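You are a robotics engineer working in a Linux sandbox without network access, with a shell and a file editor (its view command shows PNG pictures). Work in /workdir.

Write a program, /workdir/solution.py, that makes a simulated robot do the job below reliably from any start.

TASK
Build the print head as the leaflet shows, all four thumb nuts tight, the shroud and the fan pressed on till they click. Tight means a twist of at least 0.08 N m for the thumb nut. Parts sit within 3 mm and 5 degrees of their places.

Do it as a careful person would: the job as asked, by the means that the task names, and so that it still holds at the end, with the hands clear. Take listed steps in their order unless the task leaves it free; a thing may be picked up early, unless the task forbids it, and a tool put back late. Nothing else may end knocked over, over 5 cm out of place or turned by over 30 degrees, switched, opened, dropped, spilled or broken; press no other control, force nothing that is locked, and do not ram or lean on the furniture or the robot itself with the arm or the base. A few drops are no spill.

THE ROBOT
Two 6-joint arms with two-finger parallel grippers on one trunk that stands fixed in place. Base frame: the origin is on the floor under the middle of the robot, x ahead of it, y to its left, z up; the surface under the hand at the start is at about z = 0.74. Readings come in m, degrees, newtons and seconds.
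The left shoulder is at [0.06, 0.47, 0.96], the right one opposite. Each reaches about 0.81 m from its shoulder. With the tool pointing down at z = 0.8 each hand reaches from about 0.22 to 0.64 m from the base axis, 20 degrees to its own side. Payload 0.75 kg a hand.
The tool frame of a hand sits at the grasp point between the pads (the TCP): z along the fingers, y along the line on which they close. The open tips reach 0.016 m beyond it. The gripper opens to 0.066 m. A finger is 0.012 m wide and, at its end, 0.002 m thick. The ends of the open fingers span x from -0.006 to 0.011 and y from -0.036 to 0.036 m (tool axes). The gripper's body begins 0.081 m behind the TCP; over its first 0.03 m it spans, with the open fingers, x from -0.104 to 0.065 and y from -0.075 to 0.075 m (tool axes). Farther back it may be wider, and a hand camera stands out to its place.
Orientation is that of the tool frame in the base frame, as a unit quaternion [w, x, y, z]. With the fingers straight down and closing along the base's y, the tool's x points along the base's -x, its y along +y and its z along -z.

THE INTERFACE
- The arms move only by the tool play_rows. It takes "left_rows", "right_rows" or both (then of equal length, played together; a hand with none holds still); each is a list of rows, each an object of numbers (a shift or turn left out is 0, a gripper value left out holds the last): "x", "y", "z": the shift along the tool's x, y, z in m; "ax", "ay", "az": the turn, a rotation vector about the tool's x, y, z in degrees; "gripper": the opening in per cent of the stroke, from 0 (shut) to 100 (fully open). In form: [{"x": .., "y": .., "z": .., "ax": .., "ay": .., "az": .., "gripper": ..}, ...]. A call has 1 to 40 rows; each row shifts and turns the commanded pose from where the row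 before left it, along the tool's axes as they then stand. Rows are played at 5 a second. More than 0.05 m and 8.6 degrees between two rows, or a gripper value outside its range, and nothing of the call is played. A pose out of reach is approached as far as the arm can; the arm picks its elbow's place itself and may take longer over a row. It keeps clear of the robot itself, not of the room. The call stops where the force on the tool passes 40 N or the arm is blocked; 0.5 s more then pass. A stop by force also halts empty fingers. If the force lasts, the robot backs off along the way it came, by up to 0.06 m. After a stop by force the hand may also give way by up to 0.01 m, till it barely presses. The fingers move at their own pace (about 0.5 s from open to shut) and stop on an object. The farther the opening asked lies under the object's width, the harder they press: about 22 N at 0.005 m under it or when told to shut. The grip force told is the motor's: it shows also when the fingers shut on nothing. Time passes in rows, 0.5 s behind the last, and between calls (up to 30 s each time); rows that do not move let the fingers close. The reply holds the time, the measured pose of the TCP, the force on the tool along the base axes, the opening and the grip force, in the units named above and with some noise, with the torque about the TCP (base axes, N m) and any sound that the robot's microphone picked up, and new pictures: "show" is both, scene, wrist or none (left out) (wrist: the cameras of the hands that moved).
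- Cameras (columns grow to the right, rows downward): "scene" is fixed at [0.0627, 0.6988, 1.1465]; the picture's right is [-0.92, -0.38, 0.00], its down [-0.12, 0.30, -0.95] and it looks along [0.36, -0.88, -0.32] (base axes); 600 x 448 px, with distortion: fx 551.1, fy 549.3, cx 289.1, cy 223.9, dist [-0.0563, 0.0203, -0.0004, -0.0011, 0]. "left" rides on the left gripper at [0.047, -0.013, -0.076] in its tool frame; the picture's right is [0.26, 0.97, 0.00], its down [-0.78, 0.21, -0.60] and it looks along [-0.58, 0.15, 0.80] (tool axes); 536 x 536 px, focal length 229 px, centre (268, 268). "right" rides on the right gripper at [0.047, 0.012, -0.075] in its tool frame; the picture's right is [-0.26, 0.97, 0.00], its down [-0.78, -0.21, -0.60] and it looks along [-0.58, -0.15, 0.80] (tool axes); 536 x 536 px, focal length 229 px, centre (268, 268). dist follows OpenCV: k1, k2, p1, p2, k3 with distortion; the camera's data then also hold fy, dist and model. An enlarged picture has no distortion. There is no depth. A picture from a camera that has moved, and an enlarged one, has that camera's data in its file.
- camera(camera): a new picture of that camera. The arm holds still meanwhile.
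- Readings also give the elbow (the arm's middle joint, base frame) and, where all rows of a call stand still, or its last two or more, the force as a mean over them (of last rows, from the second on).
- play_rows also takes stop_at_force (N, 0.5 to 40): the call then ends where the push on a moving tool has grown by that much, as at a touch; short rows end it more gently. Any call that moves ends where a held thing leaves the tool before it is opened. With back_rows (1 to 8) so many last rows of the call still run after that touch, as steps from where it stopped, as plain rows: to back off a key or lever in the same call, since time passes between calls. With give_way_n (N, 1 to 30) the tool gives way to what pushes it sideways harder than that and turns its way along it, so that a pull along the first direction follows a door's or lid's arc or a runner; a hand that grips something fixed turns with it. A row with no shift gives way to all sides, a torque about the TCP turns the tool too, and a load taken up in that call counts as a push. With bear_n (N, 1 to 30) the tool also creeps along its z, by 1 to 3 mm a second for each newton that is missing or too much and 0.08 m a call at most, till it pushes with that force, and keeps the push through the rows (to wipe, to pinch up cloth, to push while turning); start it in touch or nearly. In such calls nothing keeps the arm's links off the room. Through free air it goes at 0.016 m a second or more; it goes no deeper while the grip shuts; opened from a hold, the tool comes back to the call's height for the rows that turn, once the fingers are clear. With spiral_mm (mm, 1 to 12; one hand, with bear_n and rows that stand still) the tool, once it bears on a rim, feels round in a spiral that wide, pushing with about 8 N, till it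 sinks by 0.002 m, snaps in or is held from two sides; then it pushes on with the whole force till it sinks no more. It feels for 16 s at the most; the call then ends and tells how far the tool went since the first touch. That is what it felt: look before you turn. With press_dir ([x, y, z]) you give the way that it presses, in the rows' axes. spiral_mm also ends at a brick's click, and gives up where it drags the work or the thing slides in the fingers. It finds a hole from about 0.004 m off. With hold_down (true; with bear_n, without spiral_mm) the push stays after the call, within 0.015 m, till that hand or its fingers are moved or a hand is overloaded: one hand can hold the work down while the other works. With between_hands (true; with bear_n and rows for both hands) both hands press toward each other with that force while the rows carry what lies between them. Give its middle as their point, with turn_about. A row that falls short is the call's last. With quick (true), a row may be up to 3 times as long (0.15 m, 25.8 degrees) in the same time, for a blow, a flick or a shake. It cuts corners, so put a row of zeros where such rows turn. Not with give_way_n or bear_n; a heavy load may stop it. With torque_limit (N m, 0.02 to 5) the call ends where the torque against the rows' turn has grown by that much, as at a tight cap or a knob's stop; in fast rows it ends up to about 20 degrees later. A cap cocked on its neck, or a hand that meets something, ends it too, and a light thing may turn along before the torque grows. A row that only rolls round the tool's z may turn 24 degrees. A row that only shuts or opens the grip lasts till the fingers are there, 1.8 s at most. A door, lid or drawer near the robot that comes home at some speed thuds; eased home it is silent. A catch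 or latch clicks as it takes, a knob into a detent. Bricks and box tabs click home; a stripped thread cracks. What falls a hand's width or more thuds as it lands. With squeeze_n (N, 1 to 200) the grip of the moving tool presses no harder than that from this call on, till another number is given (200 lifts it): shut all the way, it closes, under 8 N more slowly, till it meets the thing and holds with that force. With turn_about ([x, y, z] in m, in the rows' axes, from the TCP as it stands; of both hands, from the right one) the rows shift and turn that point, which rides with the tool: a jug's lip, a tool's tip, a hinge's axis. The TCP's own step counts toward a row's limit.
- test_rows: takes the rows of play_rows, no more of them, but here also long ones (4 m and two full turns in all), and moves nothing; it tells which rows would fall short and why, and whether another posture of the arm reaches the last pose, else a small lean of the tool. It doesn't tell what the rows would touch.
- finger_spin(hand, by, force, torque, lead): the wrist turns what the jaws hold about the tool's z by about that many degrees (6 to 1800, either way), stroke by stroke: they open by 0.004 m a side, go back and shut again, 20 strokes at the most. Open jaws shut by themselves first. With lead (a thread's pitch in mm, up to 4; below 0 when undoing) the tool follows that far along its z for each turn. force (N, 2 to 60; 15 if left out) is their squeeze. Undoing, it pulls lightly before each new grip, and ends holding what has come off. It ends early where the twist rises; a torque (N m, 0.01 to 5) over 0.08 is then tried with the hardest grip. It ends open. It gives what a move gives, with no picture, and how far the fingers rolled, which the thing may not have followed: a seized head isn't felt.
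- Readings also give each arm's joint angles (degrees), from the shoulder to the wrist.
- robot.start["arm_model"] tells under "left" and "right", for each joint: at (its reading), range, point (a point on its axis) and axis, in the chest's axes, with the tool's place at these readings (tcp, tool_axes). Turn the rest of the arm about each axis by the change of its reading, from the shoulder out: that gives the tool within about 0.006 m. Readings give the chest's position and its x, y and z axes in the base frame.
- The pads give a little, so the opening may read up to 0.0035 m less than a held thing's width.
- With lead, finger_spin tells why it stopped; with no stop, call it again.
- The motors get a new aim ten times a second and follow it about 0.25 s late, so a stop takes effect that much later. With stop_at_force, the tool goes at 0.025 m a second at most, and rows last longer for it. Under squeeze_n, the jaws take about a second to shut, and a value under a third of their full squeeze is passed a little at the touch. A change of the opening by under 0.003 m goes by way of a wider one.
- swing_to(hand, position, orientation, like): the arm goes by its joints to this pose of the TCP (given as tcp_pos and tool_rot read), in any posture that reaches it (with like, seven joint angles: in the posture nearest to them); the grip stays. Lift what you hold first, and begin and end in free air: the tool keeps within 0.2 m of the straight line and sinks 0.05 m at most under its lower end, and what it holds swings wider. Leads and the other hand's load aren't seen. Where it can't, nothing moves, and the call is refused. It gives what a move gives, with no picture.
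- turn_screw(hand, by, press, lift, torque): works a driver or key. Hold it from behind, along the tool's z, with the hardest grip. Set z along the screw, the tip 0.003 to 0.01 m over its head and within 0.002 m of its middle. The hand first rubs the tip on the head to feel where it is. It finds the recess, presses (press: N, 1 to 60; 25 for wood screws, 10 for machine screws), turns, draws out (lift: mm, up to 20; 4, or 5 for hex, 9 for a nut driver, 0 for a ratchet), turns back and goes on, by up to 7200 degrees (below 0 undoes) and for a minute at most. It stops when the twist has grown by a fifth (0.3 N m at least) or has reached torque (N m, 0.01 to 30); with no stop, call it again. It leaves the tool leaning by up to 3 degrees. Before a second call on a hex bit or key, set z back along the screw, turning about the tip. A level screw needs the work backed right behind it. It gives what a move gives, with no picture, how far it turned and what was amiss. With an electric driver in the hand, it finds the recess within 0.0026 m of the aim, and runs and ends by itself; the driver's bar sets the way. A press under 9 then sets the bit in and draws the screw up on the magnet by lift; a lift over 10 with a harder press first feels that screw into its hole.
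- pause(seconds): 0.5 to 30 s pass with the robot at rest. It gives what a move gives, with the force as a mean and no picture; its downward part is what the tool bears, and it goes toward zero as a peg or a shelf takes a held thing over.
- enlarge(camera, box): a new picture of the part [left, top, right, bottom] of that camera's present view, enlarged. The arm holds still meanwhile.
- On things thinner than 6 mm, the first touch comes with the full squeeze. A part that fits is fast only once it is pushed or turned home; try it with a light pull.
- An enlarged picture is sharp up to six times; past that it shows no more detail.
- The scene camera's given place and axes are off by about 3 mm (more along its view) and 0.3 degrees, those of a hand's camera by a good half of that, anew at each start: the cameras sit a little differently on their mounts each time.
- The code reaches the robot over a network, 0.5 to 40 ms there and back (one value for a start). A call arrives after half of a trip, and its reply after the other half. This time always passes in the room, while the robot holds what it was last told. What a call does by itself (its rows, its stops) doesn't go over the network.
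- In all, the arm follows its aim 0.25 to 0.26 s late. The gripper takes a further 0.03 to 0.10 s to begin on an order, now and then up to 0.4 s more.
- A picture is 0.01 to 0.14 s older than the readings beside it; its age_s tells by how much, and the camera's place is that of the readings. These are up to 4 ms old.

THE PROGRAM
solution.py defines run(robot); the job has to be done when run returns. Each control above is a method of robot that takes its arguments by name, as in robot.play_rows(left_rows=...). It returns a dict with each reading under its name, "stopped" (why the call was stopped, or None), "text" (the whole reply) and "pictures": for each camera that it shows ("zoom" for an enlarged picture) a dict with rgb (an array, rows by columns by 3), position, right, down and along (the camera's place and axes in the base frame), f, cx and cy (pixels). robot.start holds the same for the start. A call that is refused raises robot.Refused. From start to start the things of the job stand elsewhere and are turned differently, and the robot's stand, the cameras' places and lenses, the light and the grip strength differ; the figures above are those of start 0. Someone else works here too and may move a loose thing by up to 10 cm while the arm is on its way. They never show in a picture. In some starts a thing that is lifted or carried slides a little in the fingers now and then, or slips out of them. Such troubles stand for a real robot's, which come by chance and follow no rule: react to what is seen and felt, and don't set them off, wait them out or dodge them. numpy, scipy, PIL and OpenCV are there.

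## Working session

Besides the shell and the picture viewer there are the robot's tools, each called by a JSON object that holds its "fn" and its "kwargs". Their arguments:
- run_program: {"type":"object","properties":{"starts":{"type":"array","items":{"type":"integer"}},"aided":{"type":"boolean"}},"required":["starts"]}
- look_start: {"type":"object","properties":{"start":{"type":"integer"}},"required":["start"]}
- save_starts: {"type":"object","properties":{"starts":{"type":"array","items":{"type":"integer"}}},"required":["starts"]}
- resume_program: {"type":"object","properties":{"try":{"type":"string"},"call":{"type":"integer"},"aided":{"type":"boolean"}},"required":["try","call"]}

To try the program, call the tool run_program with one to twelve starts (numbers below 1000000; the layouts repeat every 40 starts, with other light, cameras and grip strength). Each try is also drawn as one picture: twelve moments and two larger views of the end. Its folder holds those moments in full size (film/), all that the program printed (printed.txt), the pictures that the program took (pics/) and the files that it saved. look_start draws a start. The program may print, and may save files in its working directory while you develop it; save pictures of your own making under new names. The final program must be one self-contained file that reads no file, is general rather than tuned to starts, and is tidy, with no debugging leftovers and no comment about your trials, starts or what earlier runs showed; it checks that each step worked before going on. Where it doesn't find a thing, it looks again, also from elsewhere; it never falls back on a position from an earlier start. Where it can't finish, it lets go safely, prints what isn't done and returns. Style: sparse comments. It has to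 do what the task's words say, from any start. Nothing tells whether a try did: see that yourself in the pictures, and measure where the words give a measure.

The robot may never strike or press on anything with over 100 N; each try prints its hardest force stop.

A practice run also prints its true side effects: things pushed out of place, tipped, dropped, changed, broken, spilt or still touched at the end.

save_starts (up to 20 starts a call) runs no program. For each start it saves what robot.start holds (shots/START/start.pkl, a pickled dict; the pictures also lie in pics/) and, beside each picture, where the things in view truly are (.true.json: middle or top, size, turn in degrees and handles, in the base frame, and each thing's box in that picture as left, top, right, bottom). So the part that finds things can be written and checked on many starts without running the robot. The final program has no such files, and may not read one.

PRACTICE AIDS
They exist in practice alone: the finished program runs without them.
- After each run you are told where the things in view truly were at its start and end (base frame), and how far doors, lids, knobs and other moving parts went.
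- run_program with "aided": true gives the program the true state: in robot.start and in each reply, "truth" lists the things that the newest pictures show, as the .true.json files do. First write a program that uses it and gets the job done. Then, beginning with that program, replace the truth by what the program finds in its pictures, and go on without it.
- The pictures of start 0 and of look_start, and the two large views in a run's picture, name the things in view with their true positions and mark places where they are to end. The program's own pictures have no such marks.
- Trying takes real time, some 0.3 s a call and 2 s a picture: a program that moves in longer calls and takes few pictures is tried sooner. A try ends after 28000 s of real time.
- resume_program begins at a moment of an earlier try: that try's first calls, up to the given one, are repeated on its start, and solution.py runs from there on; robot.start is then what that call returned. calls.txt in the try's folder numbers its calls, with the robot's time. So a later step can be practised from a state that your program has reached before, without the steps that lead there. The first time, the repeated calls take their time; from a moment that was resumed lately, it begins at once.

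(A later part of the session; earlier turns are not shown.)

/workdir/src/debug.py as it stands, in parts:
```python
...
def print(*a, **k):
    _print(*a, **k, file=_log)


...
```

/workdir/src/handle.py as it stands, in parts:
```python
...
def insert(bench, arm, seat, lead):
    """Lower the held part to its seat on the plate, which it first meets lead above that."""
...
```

{"fn": "run_program", "kwargs": {"starts": [0,1,2,3,4,5,6,7]}}

```text
start 0: the program ran to its end; ended at 235 s after 153 calls; force stops 0; side effects: none; picture: runs/020_start0/film.png
truly, at the start (base frame, m): carriage plate middle [0.445, -0.043, 0.76], turned -86.0 degrees; round spacer middle [0.537, -0.117, 0.744], turned 172.0 degrees; carriage wheel middle [0.318, -0.034, 0.745], turned -101.0 degrees; round spacer middle [0.305, 0.084, 0.744], turned -10.0 degrees; carriage wheel middle [0.33, 0.032, 0.745], turned 40.0 degrees; hex spacer middle [0.445, 0.201, 0.744], turned -169.0 degrees; carriage wheel middle [0.573, -0.312, 0.745], turned 93.0 degrees; hex spacer middle [0.364, -0.03, 0.744], turned -70.0 degrees; carriage wheel middle [0.499, -0.299, 0.745], turned 24.0 degrees; hot end mount middle [0.551, 0.09, 0.753], turned -101.0 degrees; hot end middle [0.369, 0.099, 0.751], turned -56.0 degrees; thumb nut middle [0.571, -0.043, 0.745], turned 142.0 degrees; thumb nut middle [0.605, -0.195, 0.745], turned 30.0 degrees; thumb nut middle [0.362, -0.221, 0.745], turned 172.0 degrees; thumb nut middle [0.414, -0.201, 0.745], turned -3.0 degrees; fan shroud middle [0.499, -0.192, 0.755], turned 91.0 degrees
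truly, at the end (base frame, m): carriage plate middle [0.445, -0.043, 0.76], turned -86.0 degrees; round spacer middle [0.537, -0.117, 0.744], turned 172.0 degrees; carriage wheel middle [0.318, -0.034, 0.745], turned -101.0 degrees; round spacer middle [0.305, 0.084, 0.744], turned -10.0 degrees; carriage wheel middle [0.33, 0.032, 0.745], turned 40.0 degrees; hex spacer middle [0.445, 0.201, 0.744], turned -169.0 degrees; carriage wheel middle [0.573, -0.312, 0.745], turned 93.0 degrees; hex spacer middle [0.364, -0.03, 0.744], turned -70.0 degrees; carriage wheel middle [0.499, -0.299, 0.745], turned 24.0 degrees; hot end mount middle [0.551, 0.09, 0.753], turned -101.0 degrees; hot end middle [0.347, 0.189, 0.751], turned -51.0 degrees; thumb nut middle [0.571, -0.043, 0.745], turned 142.0 degrees; thumb nut middle [0.605, -0.195, 0.745], turned 30.0 degrees; thumb nut middle [0.362, -0.221, 0.745], turned 172.0 degrees; thumb nut middle [0.414, -0.201, 0.745], turned -3.0 degrees; fan shroud middle [0.499, -0.192, 0.755], turned 91.0 degrees

start 1: the program ran to its end; ended at 241 s after 153 calls; force stops 0; side effects: none; picture: runs/020_start1/film.png
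truly, at the start (base frame, m): carriage plate middle [0.467, 0.008, 0.76], turned 114.0 degrees; round spacer middle [0.379, 0.167, 0.744], turned 85.0 degrees; carriage wheel middle [0.361, 0.089, 0.745], turned -123.0 degrees; round spacer middle [0.411, 0.108, 0.744], turned -94.0 degrees; carriage wheel middle [0.29, -0.037, 0.745], turned -162.0 degrees; hex spacer middle [0.358, 0.195, 0.744], turned -4.0 degrees; carriage wheel middle [0.271, -0.16, 0.745], turned 64.0 degrees; hex spacer middle [0.334, 0.296, 0.744], turned -85.0 degrees; carriage wheel middle [0.61, -0.078, 0.745], turned 3.0 degrees; hot end mount middle [0.49, 0.181, 0.753], turned -77.0 degrees; hot end middle [0.594, 0.015, 0.751], turned -47.0 degrees; thumb nut middle [0.318, -0.309, 0.745], turned 37.0 degrees; thumb nut middle [0.604, -0.13, 0.745], turned 118.0 degrees; thumb nut middle [0.372, -0.355, 0.745], turned -133.0 degrees; thumb nut middle [0.544, -0.12, 0.745], turned 18.0 degrees; fan shroud middle [0.596, 0.106, 0.755], turned -151.0 degrees
truly, at the end (base frame, m): carriage plate middle [0.467, 0.008, 0.76], turned 114.0 degrees; round spacer middle [0.379, 0.167, 0.744], turned 85.0 degrees; carriage wheel middle [0.361, 0.089, 0.745], turned -123.0 degrees; round spacer middle [0.411, 0.108, 0.744], turned -94.0 degrees; carriage wheel middle [0.29, -0.037, 0.745], turned -162.0 degrees; hex spacer middle [0.358, 0.195, 0.744], turned -4.0 degrees; carriage wheel middle [0.271, -0.16, 0.745], turned 64.0 degrees; hex spacer middle [0.334, 0.296, 0.744], turned -85.0 degrees; carriage wheel middle [0.61, -0.078, 0.745], turned 3.0 degrees; hot end mount middle [0.49, 0.181, 0.753], turned -77.0 degrees; hot end middle [0.594, 0.015, 0.751], turned -47.0 degrees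; thumb nut middle [0.318, -0.309, 0.745], turned 37.0 degrees; thumb nut middle [0.604, -0.13, 0.745], turned 118.0 degrees; thumb nut middle [0.372, -0.355, 0.745], turned -133.0 degrees; thumb nut middle [0.544, -0.12, 0.745], turned 18.0 degrees; fan shroud middle [0.596, 0.106, 0.755], turned -151.0 degrees

start 2: the program ran to its end; ended at 233 s after 153 calls; force stops 0; side effects: none; picture: runs/020_start2/film.png
truly, at the start (base frame, m): carriage plate middle [0.571, 0.015, 0.76], turned 38.0 degrees; round spacer middle [0.268, -0.193, 0.744], turned 148.0 degrees; carriage wheel middle [0.418, -0.323, 0.745], turned 6.0 degrees; round spacer middle [0.499, -0.095, 0.744], turned -57.0 degrees; carriage wheel middle [0.597, -0.155, 0.745], turned -92.0 degrees; hex spacer middle [0.337, 0.117, 0.744], turned 0.0 degrees; carriage wheel middle [0.251, -0.102, 0.745], turned -13.0 degrees; hex spacer middle [0.289, -0.128, 0.744], turned -40.0 degrees; carriage wheel middle [0.615, -0.284, 0.745], turned 138.0 degrees; hot end mount middle [0.416, 0.011, 0.753], turned -128.0 degrees; hot end middle [0.467, 0.12, 0.751], turned -80.0 degrees; thumb nut middle [0.259, -0.238, 0.745], turned 17.0 degrees; thumb nut middle [0.402, -0.102, 0.745], turned -33.0 degrees; thumb nut middle [0.275, 0.096, 0.745], turned 13.0 degrees; thumb nut middle [0.372, -0.185, 0.745], turned 60.0 degrees; fan shroud middle [0.307, -0.071, 0.755], turned 82.0 degrees
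truly, at the end (base frame, m): carriage plate middle [0.571, 0.015, 0.76], turned 38.0 degrees; round spacer middle [0.268, -0.193, 0.744], turned 148.0 degrees; carriage wheel middle [0.418, -0.323, 0.745], turned 6.0 degrees; round spacer middle [0.499, -0.095, 0.744], turned -57.0 degrees; carriage wheel middle [0.597, -0.155, 0.745], turned -92.0 degrees; hex spacer middle [0.337, 0.117, 0.744], turned 0.0 degrees; carriage wheel middle [0.251, -0.102, 0.745], turned -13.0 degrees; hex spacer middle [0.289, -0.128, 0.744], turned -40.0 degrees; carriage wheel middle [0.615, -0.284, 0.745], turned 138.0 degrees; hot end mount middle [0.416, 0.011, 0.753], turned -128.0 degrees; hot end middle [0.467, 0.12, 0.751], turned -80.0 degrees; thumb nut middle [0.259, -0.238, 0.745], turned 17.0 degrees; thumb nut middle [0.402, -0.102, 0.745], turned -33.0 degrees; thumb nut middle [0.275, 0.096, 0.745], turned 13.0 degrees; thumb nut middle [0.372, -0.185, 0.745], turned 60.0 degrees; fan shroud middle [0.307, -0.071, 0.755], turned 82.0 degrees

start 3: the program ran to its end; ended at 240 s after 153 calls; force stops 0; side effects: none; picture: runs/020_start3/film.png
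truly, at the start (base frame, m): carriage plate middle [0.551, 0.367, 0.76], turned -170.0 degrees; round spacer middle [0.336, 0.136, 0.744], turned 45.0 degrees; carriage wheel middle [0.422, 0.381, 0.745], turned -31.0 degrees; round spacer middle [0.422, 0.318, 0.744], turned 153.0 degrees; carriage wheel middle [0.37, 0.024, 0.745], turned -146.0 degrees; hex spacer middle [0.263, 0.185, 0.744], turned 70.0 degrees; carriage wheel middle [0.474, 0.118, 0.745], turned -105.0 degrees; hex spacer middle [0.435, 0.131, 0.744], turned 101.0 degrees; carriage wheel middle [0.284, 0.227, 0.745], turned -59.0 degrees; hot end mount middle [0.419, 0.227, 0.753], turned 11.0 degrees; hot end middle [0.276, 0.112, 0.751], turned -159.0 degrees; thumb nut middle [0.558, -0.189, 0.745], turned 19.0 degrees; thumb nut middle [0.475, -0.089, 0.745], turned -130.0 degrees; thumb nut middle [0.398, -0.04, 0.745], turned 1.0 degrees; thumb nut middle [0.372, -0.096, 0.745], turned 61.0 degrees; fan shroud middle [0.551, 0.083, 0.755], turned -143.0 degrees
truly, at the end (base frame, m): carriage plate middle [0.551, 0.367, 0.76], turned -170.0 degrees; round spacer middle [0.336, 0.136, 0.744], turned 45.0 degrees; carriage wheel middle [0.422, 0.381, 0.745], turned -31.0 degrees; round spacer middle [0.422, 0.318, 0.744], turned 153.0 degrees; carriage wheel middle [0.37, 0.024, 0.745], turned -146.0 degrees; hex spacer middle [0.263, 0.185, 0.744], turned 70.0 degrees; carriage wheel middle [0.474, 0.118, 0.745], turned -105.0 degrees; hex spacer middle [0.435, 0.131, 0.744], turned 101.0 degrees; carriage wheel middle [0.284, 0.227, 0.745], turned -59.0 degrees; hot end mount middle [0.419, 0.227, 0.753], turned 11.0 degrees; hot end middle [0.276, 0.112, 0.751], turned -159.0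 degrees; thumb nut middle [0.558, -0.189, 0.745], turned 19.0 degrees; thumb nut middle [0.475, -0.089, 0.745], turned -130.0 degrees; thumb nut middle [0.398, -0.04, 0.745], turned 1.0 degrees; thumb nut middle [0.372, -0.096, 0.745], turned 61.0 degrees; fan shroud middle [0.551, 0.083, 0.755], turned -143.0 degrees

start 4: the program ran to its end; ended at 235 s after 153 calls; force stops 0; side effects: none; picture: runs/020_start4/film.png
truly, at the start (base frame, m): carriage plate middle [0.565, -0.232, 0.76], turned 157.0 degrees; round spacer middle [0.414, -0.168, 0.744], turned 70.0 degrees; carriage wheel middle [0.488, 0.099, 0.745], turned 40.0 degrees; round spacer middle [0.413, 0.063, 0.744], turned 15.0 degrees; carriage wheel middle [0.462, -0.068, 0.745], turned -19.0 degrees; hex spacer middle [0.271, 0.023, 0.744], turned -44.0 degrees; carriage wheel middle [0.324, 0.038, 0.745], turned 116.0 degrees; hex spacer middle [0.373, 0.07, 0.744], turned 101.0 degrees; carriage wheel middle [0.395, -0.108, 0.745], turned 92.0 degrees; hot end mount middle [0.535, 0.237, 0.753], turned -41.0 degrees; hot end middle [0.287, 0.216, 0.751], turned -3.0 degrees; thumb nut middle [0.557, -0.122, 0.745], turned 40.0 degrees; thumb nut middle [0.527, -0.073, 0.745], turned 74.0 degrees; thumb nut middle [0.263, -0.018, 0.745], turned 25.0 degrees; thumb nut middle [0.582, 0.012, 0.745], turned -51.0 degrees; fan shroud middle [0.395, -0.399, 0.755], turned -29.0 degrees
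truly, at the end (base frame, m): carriage plate middle [0.565, -0.232, 0.76], turned 157.0 degrees; round spacer middle [0.414, -0.168, 0.744], turned 70.0 degrees; carriage wheel middle [0.488, 0.099, 0.745], turned 40.0 degrees; round spacer middle [0.413, 0.063, 0.744], turned 15.0 degrees; carriage wheel middle [0.462, -0.068, 0.745], turned -19.0 degrees; hex spacer middle [0.271, 0.023, 0.744], turned -44.0 degrees; carriage wheel middle [0.324, 0.038, 0.745], turned 116.0 degrees; hex spacer middle [0.373, 0.07, 0.744], turned 101.0 degrees; carriage wheel middle [0.395, -0.108, 0.745], turned 92.0 degrees; hot end mount middle [0.535, 0.237, 0.753], turned -41.0 degrees; hot end middle [0.287, 0.216, 0.751], turned -3.0 degrees; thumb nut middle [0.557, -0.122, 0.745], turned 40.0 degrees; thumb nut middle [0.527, -0.073, 0.745], turned 74.0 degrees; thumb nut middle [0.263, -0.018, 0.745], turned 25.0 degrees; thumb nut middle [0.582, 0.012, 0.745], turned -51.0 degrees; fan shroud middle [0.395, -0.399, 0.755], turned -29.0 degrees

start 5: the program ran to its end; ended at 235 s after 153 calls; force stops 0; side effects: none; picture: runs/020_start5/film.png
truly, at the start (base frame, m): carriage plate middle [0.456, -0.006, 0.76], turned -90.0 degrees; round spacer middle [0.273, 0.013, 0.744], turned -120.0 degrees; carriage wheel middle [0.462, -0.232, 0.745], turned 89.0 degrees; round spacer middle [0.553, 0.092, 0.744], turned 62.0 degrees; carriage wheel middle [0.356, -0.127, 0.745], turned -111.0 degrees; hex spacer middle [0.531, 0.041, 0.744], turned 51.0 degrees; carriage wheel middle [0.437, -0.142, 0.745], turned 63.0 degrees; hex spacer middle [0.292, 0.245, 0.744], turned 126.0 degrees; carriage wheel middle [0.634, 0.059, 0.745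], turned -95.0 degrees; hot end mount middle [0.441, 0.182, 0.753], turned -11.0 degrees; hot end middle [0.596, -0.018, 0.751], turned 57.0 degrees; thumb nut middle [0.451, -0.093, 0.745], turned -162.0 degrees; thumb nut middle [0.501, -0.098, 0.745], turned -3.0 degrees; thumb nut middle [0.365, -0.06, 0.745], turned -23.0 degrees; thumb nut middle [0.588, 0.058, 0.745], turned 7.0 degrees; fan shroud middle [0.541, -0.196, 0.755], turned 159.0 degrees
truly, at the end (base frame, m): carriage plate middle [0.456, -0.006, 0.76], turned -90.0 degrees; round spacer middle [0.273, 0.013, 0.744], turned -120.0 degrees; carriage wheel middle [0.462, -0.232, 0.745], turned 89.0 degrees; round spacer middle [0.553, 0.092, 0.744], turned 62.0 degrees; carriage wheel middle [0.356, -0.127, 0.745], turned -111.0 degrees; hex spacer middle [0.531, 0.041, 0.744], turned 51.0 degrees; carriage wheel middle [0.437, -0.142, 0.745], turned 63.0 degrees; hex spacer middle [0.292, 0.245, 0.744], turned 126.0 degrees; carriage wheel middle [0.634, 0.059, 0.745], turned -95.0 degrees; hot end mount middle [0.441, 0.182, 0.753], turned -11.0 degrees; hot end middle [0.596, -0.018, 0.751], turned 57.0 degrees; thumb nut middle [0.451, -0.093, 0.745], turned -162.0 degrees; thumb nut middle [0.501, -0.098, 0.745], turned -3.0 degrees; thumb nut middle [0.365, -0.06, 0.745], turned -23.0 degrees; thumb nut middle [0.588, 0.058, 0.745], turned 7.0 degrees; fan shroud middle [0.541, -0.196, 0.755], turned 159.0 degrees

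start 6: the program ran to its end; ended at 232 s after 153 calls; force stops 0; side effects: none; picture: runs/020_start6/film.png
truly, at the start (base frame, m): carriage plate middle [0.434, 0.084, 0.76], turned 92.0 degrees; round spacer middle [0.284, -0.11, 0.744], turned 69.0 degrees; carriage wheel middle [0.274, -0.022, 0.745], turned -108.0 degrees; round spacer middle [0.445, -0.039, 0.744], turned 158.0 degrees; carriage wheel middle [0.432, -0.395, 0.745], turned -7.0 degrees; hex spacer middle [0.624, 0.079, 0.744], turned -134.0 degrees; carriage wheel middle [0.562, -0.141, 0.745], turned -141.0 degrees; hex spacer middle [0.384, 0.311, 0.744], turned 51.0 degrees; carriage wheel middle [0.313, -0.216, 0.745], turned 116.0 degrees; hot end mount middle [0.538, 0.228, 0.753], turned 179.0 degrees; hot end middle [0.348, 0.247, 0.751], turned -5.0 degrees; thumb nut middle [0.565, -0.328, 0.745], turned -49.0 degrees; thumb nut middle [0.358, 0.029, 0.745], turned 33.0 degrees; thumb nut middle [0.413, -0.268, 0.745], turned -86.0 degrees; thumb nut middle [0.482, -0.093, 0.745], turned 161.0 degrees; fan shroud middle [0.472, -0.236, 0.755], turned -151.0 degrees
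truly, at the end (base frame, m): carriage plate middle [0.434, 0.084, 0.76], turned 92.0 degrees; round spacer middle [0.284, -0.11, 0.744], turned 69.0 degrees; carriage wheel middle [0.274, -0.022, 0.745], turned -108.0 degrees; round spacer middle [0.445, -0.039, 0.744], turned 158.0 degrees; carriage wheel middle [0.432, -0.395, 0.745], turned -7.0 degrees; hex spacer middle [0.624, 0.079, 0.744], turned -134.0 degrees; carriage wheel middle [0.562, -0.141, 0.745], turned -141.0 degrees; hex spacer middle [0.384, 0.311, 0.744], turned 51.0 degrees; carriage wheel middle [0.313, -0.216, 0.745], turned 116.0 degrees; hot end mount middle [0.538, 0.228, 0.753], turned 179.0 degrees; hot end middle [0.348, 0.247, 0.751], turned -5.0 degrees; thumb nut middle [0.565, -0.328, 0.745], turned -49.0 degrees; thumb nut middle [0.358, 0.029, 0.745], turned 33.0 degrees; thumb nut middle [0.413, -0.268, 0.745], turned -86.0 degrees; thumb nut middle [0.482, -0.093, 0.745], turned 161.0 degrees; fan shroud middle [0.472, -0.236, 0.755], turned -151.0 degrees

start 7: the program ran to its end; ended at 239 s after 153 calls; force stops 0; side effects: none; picture: runs/020_start7/film.png
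truly, at the start (base frame, m): carriage plate middle [0.405, -0.001, 0.76], turned 151.0 degrees; round spacer middle [0.378, 0.213, 0.744], turned -54.0 degrees; carriage wheel middle [0.336, -0.364, 0.745], turned -21.0 degrees; round spacer middle [0.512, 0.041, 0.744], turned -106.0 degrees; carriage wheel middle [0.245, 0.02, 0.745], turned -17.0 degrees; hex spacer middle [0.304, -0.027, 0.744], turned -30.0 degrees; carriage wheel middle [0.368, -0.225, 0.745], turned 30.0 degrees; hex spacer middle [0.356, 0.13, 0.744], turned 71.0 degrees; carriage wheel middle [0.407, -0.116, 0.745], turned 55.0 degrees; hot end mount middle [0.543, 0.227, 0.753], turned -87.0 degrees; hot end middle [0.309, 0.209, 0.751], turned -147.0 degrees; thumb nut middle [0.544, 0.002, 0.745], turned -142.0 degrees; thumb nut middle [0.577, -0.197, 0.745], turned 14.0 degrees; thumb nut middle [0.267, -0.155, 0.745], turned -108.0 degrees; thumb nut middle [0.565, 0.043, 0.745], turned 104.0 degrees; fan shroud middle [0.477, -0.117, 0.755], turned 8.0 degrees
truly, at the end (base frame, m): carriage plate middle [0.405, -0.001, 0.76], turned 151.0 degrees; round spacer middle [0.378, 0.213, 0.744], turned -54.0 degrees; carriage wheel middle [0.336, -0.364, 0.745], turned -21.0 degrees; round spacer middle [0.512, 0.041, 0.744], turned -106.0 degrees; carriage wheel middle [0.245, 0.02, 0.745], turned -17.0 degrees; hex spacer middle [0.304, -0.027, 0.744], turned -30.0 degrees; carriage wheel middle [0.368, -0.225, 0.745], turned 30.0 degrees; hex spacer middle [0.356, 0.13, 0.744], turned 71.0 degrees; carriage wheel middle [0.407, -0.116, 0.745], turned 55.0 degrees; hot end mount middle [0.543, 0.227, 0.753], turned -87.0 degrees; hot end middle [0.309, 0.209, 0.751], turned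 -147.0 degrees; thumb nut middle [0.544, 0.002, 0.745], turned -142.0 degrees; thumb nut middle [0.577, -0.197, 0.745], turned 14.0 degrees; thumb nut middle [0.267, -0.155, 0.745], turned -108.0 degrees; thumb nut middle [0.565, 0.043, 0.745], turned 104.0 degrees; fan shroud middle [0.477, -0.117, 0.755], turned 8.0 degrees
```

```bash
cd /workdir; for d in runs/02[0-7]*; do echo $d $(stat -c '%y' $d/log.txt | cut -c12-19) $(stat -c '%y' $d/solution.py | cut -c12-19) $(tail -1 $d/calls.txt); done
```

```text
runs/020_start0 13:50:45 13:47:43 153 235.4 s play_rows
runs/020_start1 13:50:51 13:47:47 153 240.8 s play_rows
runs/020_start2 13:50:22 13:47:16 153 232.6 s play_rows
runs/020_start3 13:50:48 13:47:47 153 239.6 s play_rows
runs/020_start4 13:50:25 13:47:15 153 235.2 s play_rows
runs/020_start5 13:50:25 13:47:14 153 234.6 s play_rows
runs/020_start6 13:50:24 13:47:16 153 232.2 s play_rows
runs/020_start7 13:50:47 13:47:44 153 239.4 s play_rows
```

```bash
cd /workdir; cat > tools/an6.py <<'E'
import pickle,glob,numpy as np,sys
np.set_printoptions(precision=3,suppress=True,linewidth=200)
def load(pat):
    out=[]
    for p in sorted(glob.glob(pat)):
        f=open(p,'rb')
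        while True:
            try: m=pickle.load(f); m['run']=p.split('/')[1]; out.append(m)
            except EOFError: break
    return out
if __name__=='__main__':
    M=[m for m in load('runs/020*/moves.pkl') if len(m['path'])<=3]
    print(len(M))
    for j in range(6):
        dq=np.degrees([m['q1'][j]-m['q0'][j] for m in M]); dc=np.degrees([m['aims'][-1][j]-m['aims'][0][j] for m in M])
        want=np.degrees([m['path'][-1][j]-m['q0'][j] for m in M])
        t0=np.array([m['t0'][j] for m in M]); t1=np.array([m['t1'][j] for m in M]); r=np.array([m['r'] for m in M])
        dt=t1-t0; ds=dc-dq
        g=(ds@dt)/(dt@dt)
        print('joint',j,'give',g.round(3),'res',np.std(ds-g*dt).round(3),'landing err',np.std(dq-want).round(3),'signed',np.mean((dq-want)*np.sign(want)).round(3))
        if j in(0,1,2):
          for lo,hi in((0.25,.35),(.35,.45),(.45,.5),(.5,.6)):
            k=(r>lo)&(r<=hi)
            rev=k&(np.sign(t0)!=np.sign(want)); same=k&~rev
            up=k&(want<-.15); dn=k&(want>.15)
            print('   r',lo,hi,k.sum(),'give %.3f'%((ds[k]@dt[k])/(dt[k]@dt[k])),'fric %.2f(%.2f) %.2f(%.2f)'%(t1[up].mean(),t1[up].std(),t1[dn].mean(),t1[dn].std()),
                  'over: rev %.3f (%.3f) same %.3f (%.3f)'%(np.mean(((dq-want)*np.sign(want))[rev]),np.std(((dq-want)*np.sign(want))[rev]),np.mean(((dq-want)*np.sign(want))[same]),np.std(((dq-want)*np.sign(want))[same])))
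    j=1
    for run in sorted({m['run'] for m in M}):
      for side in('left','right'):
        N=[m for m in M if m['run']==run and m['side']==side]; s=''
        for j in (0,1,2):
            dq=np.degrees([m['q1'][j]-m['q0'][j] for m in N]); dc=np.degrees([m['aims'][-1][j]-m['aims'][0][j] for m in N]); dt=np.array([m['t1'][j]-m['t0'][j] for m in N]); ds=dc-dq
            want=np.degrees([m['path'][-1][j]-m['q0'][j] for m in N]); t1=np.array([m['t1'][j] for m in N])
            s+=' | j%d give %.3f fr %.2f %.2f'%(j,(ds@dt)/(dt@dt),t1[want<-.15].mean(),t1[want>.15].mean())
        print(run,side,s)
E
python3 tools/an6.py
```

```text
1118
joint 0 give 0.659 res 0.138 landing err 0.128 signed -0.025
   r 0.25 0.35 224 give 0.707 fric -0.16(0.08) 0.18(0.08) over: rev -0.053 (0.144) same 0.040 (0.157)
   r 0.35 0.45 223 give 0.688 fric -0.19(0.08) 0.20(0.07) over: rev -0.073 (0.121) same 0.056 (0.115)
   r 0.45 0.5 68 give 0.614 fric -0.21(0.10) 0.20(0.10) over: rev -0.047 (0.103) same 0.054 (0.136)
   r 0.5 0.6 603 give 0.638 fric -0.17(0.10) 0.19(0.10) over: rev -0.052 (0.104) same 0.026 (0.101)
joint 1 give 0.644 res 0.285 landing err 0.25 signed 0.097
   r 0.25 0.35 224 give 0.610 fric -1.75(0.23) 0.99(0.20) over: rev 0.070 (0.174) same 0.190 (0.185)
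   r 0.35 0.45 223 give 0.625 fric -2.18(0.24) 1.20(0.22) over: rev 0.047 (0.216) same 0.188 (0.174)
   r 0.45 0.5 68 give 0.652 fric -2.28(0.20) 1.29(0.26) over: rev 0.037 (0.202) same 0.287 (0.188)
   r 0.5 0.6 603 give 0.658 fric -2.44(0.26) 1.25(0.23) over: rev 0.022 (0.226) same 0.255 (0.223)
joint 2 give 0.326 res 0.34 landing err 0.324 signed -0.046
   r 0.25 0.35 224 give 0.312 fric -1.33(0.27) 1.02(0.25) over: rev -0.097 (0.193) same 0.083 (0.173)
   r 0.35 0.45 223 give 0.303 fric -1.36(0.31) 1.02(0.26) over: rev -0.087 (0.241) same 0.061 (0.257)
   r 0.45 0.5 68 give 0.324 fric -1.19(0.45) 1.03(0.24) over: rev -0.107 (0.342) same 0.062 (0.270)
   r 0.5 0.6 603 give 0.342 fric -1.23(0.29) 0.86(0.34) over: rev -0.131 (0.357) same 0.107 (0.352)
joint 3 give 0.468 res 0.17 landing err 0.167 signed 0.033
joint 4 give 0.79 res 0.293 landing err 0.294 signed 0.047
joint 5 give 2.207 res 0.266 landing err 0.268 signed -0.075
020_start0 left  | j0 give 0.633 fr -0.13 0.20 | j1 give 0.632 fr -2.08 1.17 | j2 give 0.312 fr -1.40 1.02
020_start0 right  | j0 give 0.745 fr -0.20 0.19 | j1 give 0.653 fr -2.22 1.22 | j2 give 0.309 fr -1.09 0.86
020_start1 left  | j0 give 0.578 fr -0.14 0.15 | j1 give 0.639 fr -2.25 1.22 | j2 give 0.297 fr -1.31 0.93
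020_start1 right  | j0 give 0.638 fr -0.17 0.18 | j1 give 0.630 fr -2.13 1.11 | j2 give 0.311 fr -1.34 0.91
020_start2 left  | j0 give 0.546 fr -0.22 0.23 | j1 give 0.647 fr -2.16 1.11 | j2 give 0.347 fr -1.13 0.85
020_start2 right  | j0 give 0.678 fr -0.22 0.22 | j1 give 0.626 fr -2.40 1.22 | j2 give 0.323 fr -1.50 1.06
020_start3 left  | j0 give 0.704 fr -0.19 0.23 | j1 give 0.665 fr -2.12 1.17 | j2 give 0.302 fr -1.23 0.95
020_start3 right  | j0 give 0.599 fr -0.16 0.16 | j1 give 0.629 fr -2.23 1.22 | j2 give 0.341 fr -1.34 1.06
020_start4 left  | j0 give 0.704 fr -0.18 0.21 | j1 give 0.657 fr -2.03 1.09 | j2 give 0.346 fr -1.24 0.96
020_start4 right  | j0 give 0.611 fr -0.16 0.18 | j1 give 0.611 fr -2.40 1.25 | j2 give 0.336 fr -1.41 1.05
020_start5 left  | j0 give 0.697 fr -0.22 0.20 | j1 give 0.658 fr -2.16 1.17 | j2 give 0.325 fr -1.34 1.01
020_start5 right  | j0 give 0.688 fr -0.19 0.19 | j1 give 0.663 fr -2.32 1.18 | j2 give 0.326 fr -1.23 0.92
020_start6 left  | j0 give 0.707 fr -0.17 0.20 | j1 give 0.658 fr -2.25 1.17 | j2 give 0.369 fr -1.09 0.75
020_start6 right  | j0 give 0.687 fr -0.16 0.16 | j1 give 0.652 fr -2.29 1.18 | j2 give 0.339 fr -1.25 0.90
020_start7 left  | j0 give 0.581 fr -0.15 0.17 | j1 give 0.643 fr -2.37 1.25 | j2 give 0.365 fr -1.14 0.81
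020_start7 right  | j0 give 0.680 fr -0.15 0.14 | j1 give 0.654 fr -2.20 1.21 | j2 give 0.293 fr -1.33 1.01
```

```bash
cd /workdir; cat > tools/an7.py <<'E'
import sys; sys.path.insert(0,'tools')
from an6 import *
A=load('runs/020*/moves.pkl')
idx=[i for i in range(1,len(A)) if len(A[i]['path'])<=3 and A[i]['side']==A[i-1]['side'] and A[i]['run']==A[i-1]['run']]
D=np.degrees
def col(f): return np.array([f(A[i],A[i-1]) for i in idx])
for j in range(6):
    dq=col(lambda m,p:D(m['q1'][j]-m['q0'][j])); dc=col(lambda m,p:D(m['aims'][-1][j]-m['aims'][0][j])); want=col(lambda m,p:D(m['path'][-1][j]-m['q0'][j]))
    t0=col(lambda m,p:m['t0'][j]); t1=col(lambda m,p:m['t1'][j]); r=col(lambda m,p:m['r'])
    # slack by book-keeping: previous aim minus where it landed
    sb=col(lambda m,p:D(p['aims'][-1][j]-p['q1'][j])); pd=col(lambda m,p:np.sign(p['path'][-1][j]-p['path'][-2][j] if len(p['path'])>1 else p['path'][-1][j]-p['q0'][j]))
    pe=col(lambda m,p:D(p['q1'][j]-p['path'][-1][j]))
    s=np.sign(want); k=np.abs(want)>0.08
    y=dc-dq
    def fit(name,*X):
        X=np.array(X).T; c=np.linalg.lstsq(X[k],y[k],rcond=None)[0]; print('  ',name,c,'sd %.3f'%np.std((y-X@c)[k]))
    print('joint',j,'now %.3f'%np.sqrt(np.mean((dq-want)[k]**2)),k.sum())
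    one=np.ones(len(y))
    fit('s,1,t0',s,one,t0)
    fit('s,1,sr,r,t0',s,one,s*r,r,t0)
    fit('s,1,sr,r,t0,pd,pdr',s,one,s*r,r,t0,pd,pd*r)
    fit('..pe',s,one,s*r,r,t0,pd,pd*r,pe)
    fit('..pe,want,tanh',s,one,s*r,r,t0,pd,pd*r,pe,want,np.tanh(want/.4))
    fit('..t1',s,one,s*r,r,t0,pd,pd*r,pe,t1)
    e=y-np.polyval(np.polyfit(t1-t0,y,1),t1-t0); print('   autocorr',np.corrcoef(e[1:],e[:-1])[0,1].round(2))
E
python3 tools/an7.py
```

```text
joint 0 now 0.130 1025
   s,1,t0 [ 0.142  0.001 -0.663] sd 0.124
   s,1,sr,r,t0 [ 0.145 -0.007 -0.007  0.017 -0.663] sd 0.124
   s,1,sr,r,t0,pd,pdr [ 0.143  0.005 -0.02  -0.006 -0.267 -0.103  0.02 ] sd 0.114
   ..pe [ 0.158  0.01  -0.038 -0.016 -0.257 -0.095  0.017  0.252] sd 0.109
   ..pe,want,tanh [ 0.129  0.008 -0.032 -0.014 -0.255 -0.099  0.026  0.253 -0.009  0.042] sd 0.109
   ..t1 [ 0.149  0.01  -0.039 -0.017 -0.256 -0.096  0.018  0.254  0.052] sd 0.109
   autocorr -0.36
joint 1 now 0.253 1069
   s,1,t0 [ 1.074 -0.346 -0.658] sd 0.277
   s,1,sr,r,t0 [ 0.248 -0.061  1.8   -0.627 -0.659] sd 0.219
   s,1,sr,r,t0,pd,pdr [ 0.3   -0.058  1.696 -0.362 -0.429 -0.092 -0.667] sd 0.201
   ..pe [ 0.313 -0.047  1.685 -0.408 -0.441 -0.091 -0.663  0.19 ] sd 0.195
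   ..pe,want,tanh [ 0.293 -0.047  1.693 -0.407 -0.44  -0.091 -0.668  0.189 -0.007  0.03 ] sd 0.195
   ..t1 [ 0.346 -0.052  1.776 -0.456 -0.446 -0.088 -0.648  0.193 -0.044] sd 0.195
   autocorr -0.46
joint 2 now 0.327 1081
   s,1,t0 [ 0.376 -0.062 -0.341] sd 0.314
   s,1,sr,r,t0 [ 0.33  -0.04   0.098 -0.048 -0.342] sd 0.314
   s,1,sr,r,t0,pd,pdr [ 0.391 -0.018 -0.038 -0.043 -0.164 -0.121 -0.2  ] sd 0.305
   ..pe [ 0.393 -0.025 -0.024 -0.032 -0.187 -0.091 -0.185  0.301] sd 0.288
   ..pe,want,tanh [ 0.38  -0.033 -0.167 -0.012 -0.181 -0.098 -0.165  0.312  0.021  0.04 ] sd 0.285
   ..t1 [ 0.463 -0.032 -0.06  -0.038 -0.195 -0.079 -0.193  0.296 -0.049] sd 0.288
   autocorr -0.39
joint 3 now 0.178 686
   s,1,t0 [ 0.032  0.002 -0.964] sd 0.174
   s,1,sr,r,t0 [-0.006  0.025  0.083 -0.051 -0.97 ] sd 0.174
   s,1,sr,r,t0,pd,pdr [-0.053  0.014  0.171 -0.032 -0.353 -0.172  0.213] sd 0.160
   ..pe [-0.074  0.004  0.186 -0.009 -0.335 -0.163  0.194 -0.07 ] sd 0.159
   ..pe,want,tanh [ 0.017 -0.007  0.149  0.016 -0.302 -0.154  0.167  5.618  6.072 -0.351] sd 0.157
   ..t1 [-0.072  0.003  0.205 -0.007 -0.339 -0.16   0.19  -0.089 -0.435] sd 0.158
   autocorr -0.13
joint 4 now 0.296 1080
   s,1,t0 [ 0.169  0.008 -0.866] sd 0.292
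   s,1,sr,r,t0 [ 0.131  0.019  0.084 -0.025 -0.866] sd 0.292
   s,1,sr,r,t0,pd,pdr [ 0.136  0.009  0.049 -0.003 -0.486 -0.08  -0.048] sd 0.288
   ..pe [ 0.169  0.023  0.016 -0.028 -0.393 -0.119 -0.024  0.359] sd 0.269
   ..pe,want,tanh [ 0.073  0.02   0.015 -0.023 -0.383 -0.115 -0.027  0.367  0.004  0.102] sd 0.268
   ..t1 [ 0.1    0.023  0.017 -0.03  -0.38  -0.117 -0.026  0.36   0.346] sd 0.266
   autocorr -0.36
joint 5 now 0.272 1032
   s,1,t0 [ 0.118 -0.005 -1.989] sd 0.257
   s,1,sr,r,t0 [ 0.075  0.023  0.093 -0.063 -1.989] sd 0.257
   s,1,sr,r,t0,pd,pdr [ 0.056  0.007  0.086 -0.02  -1.106 -0.135  0.079] sd 0.240
   ..pe [ 0.086 -0.006  0.054  0.005 -0.777 -0.126  0.089  0.179] sd 0.236
   ..pe,want,tanh [ 0.022 -0.008  0.06   0.009 -0.77  -0.131  0.102  0.183 -0.015  0.093] sd 0.235
   ..t1 [ 0.094 -0.017 -0.01   0.025 -0.707 -0.136  0.097  0.148  1.644] sd 0.230
   autocorr -0.2
```

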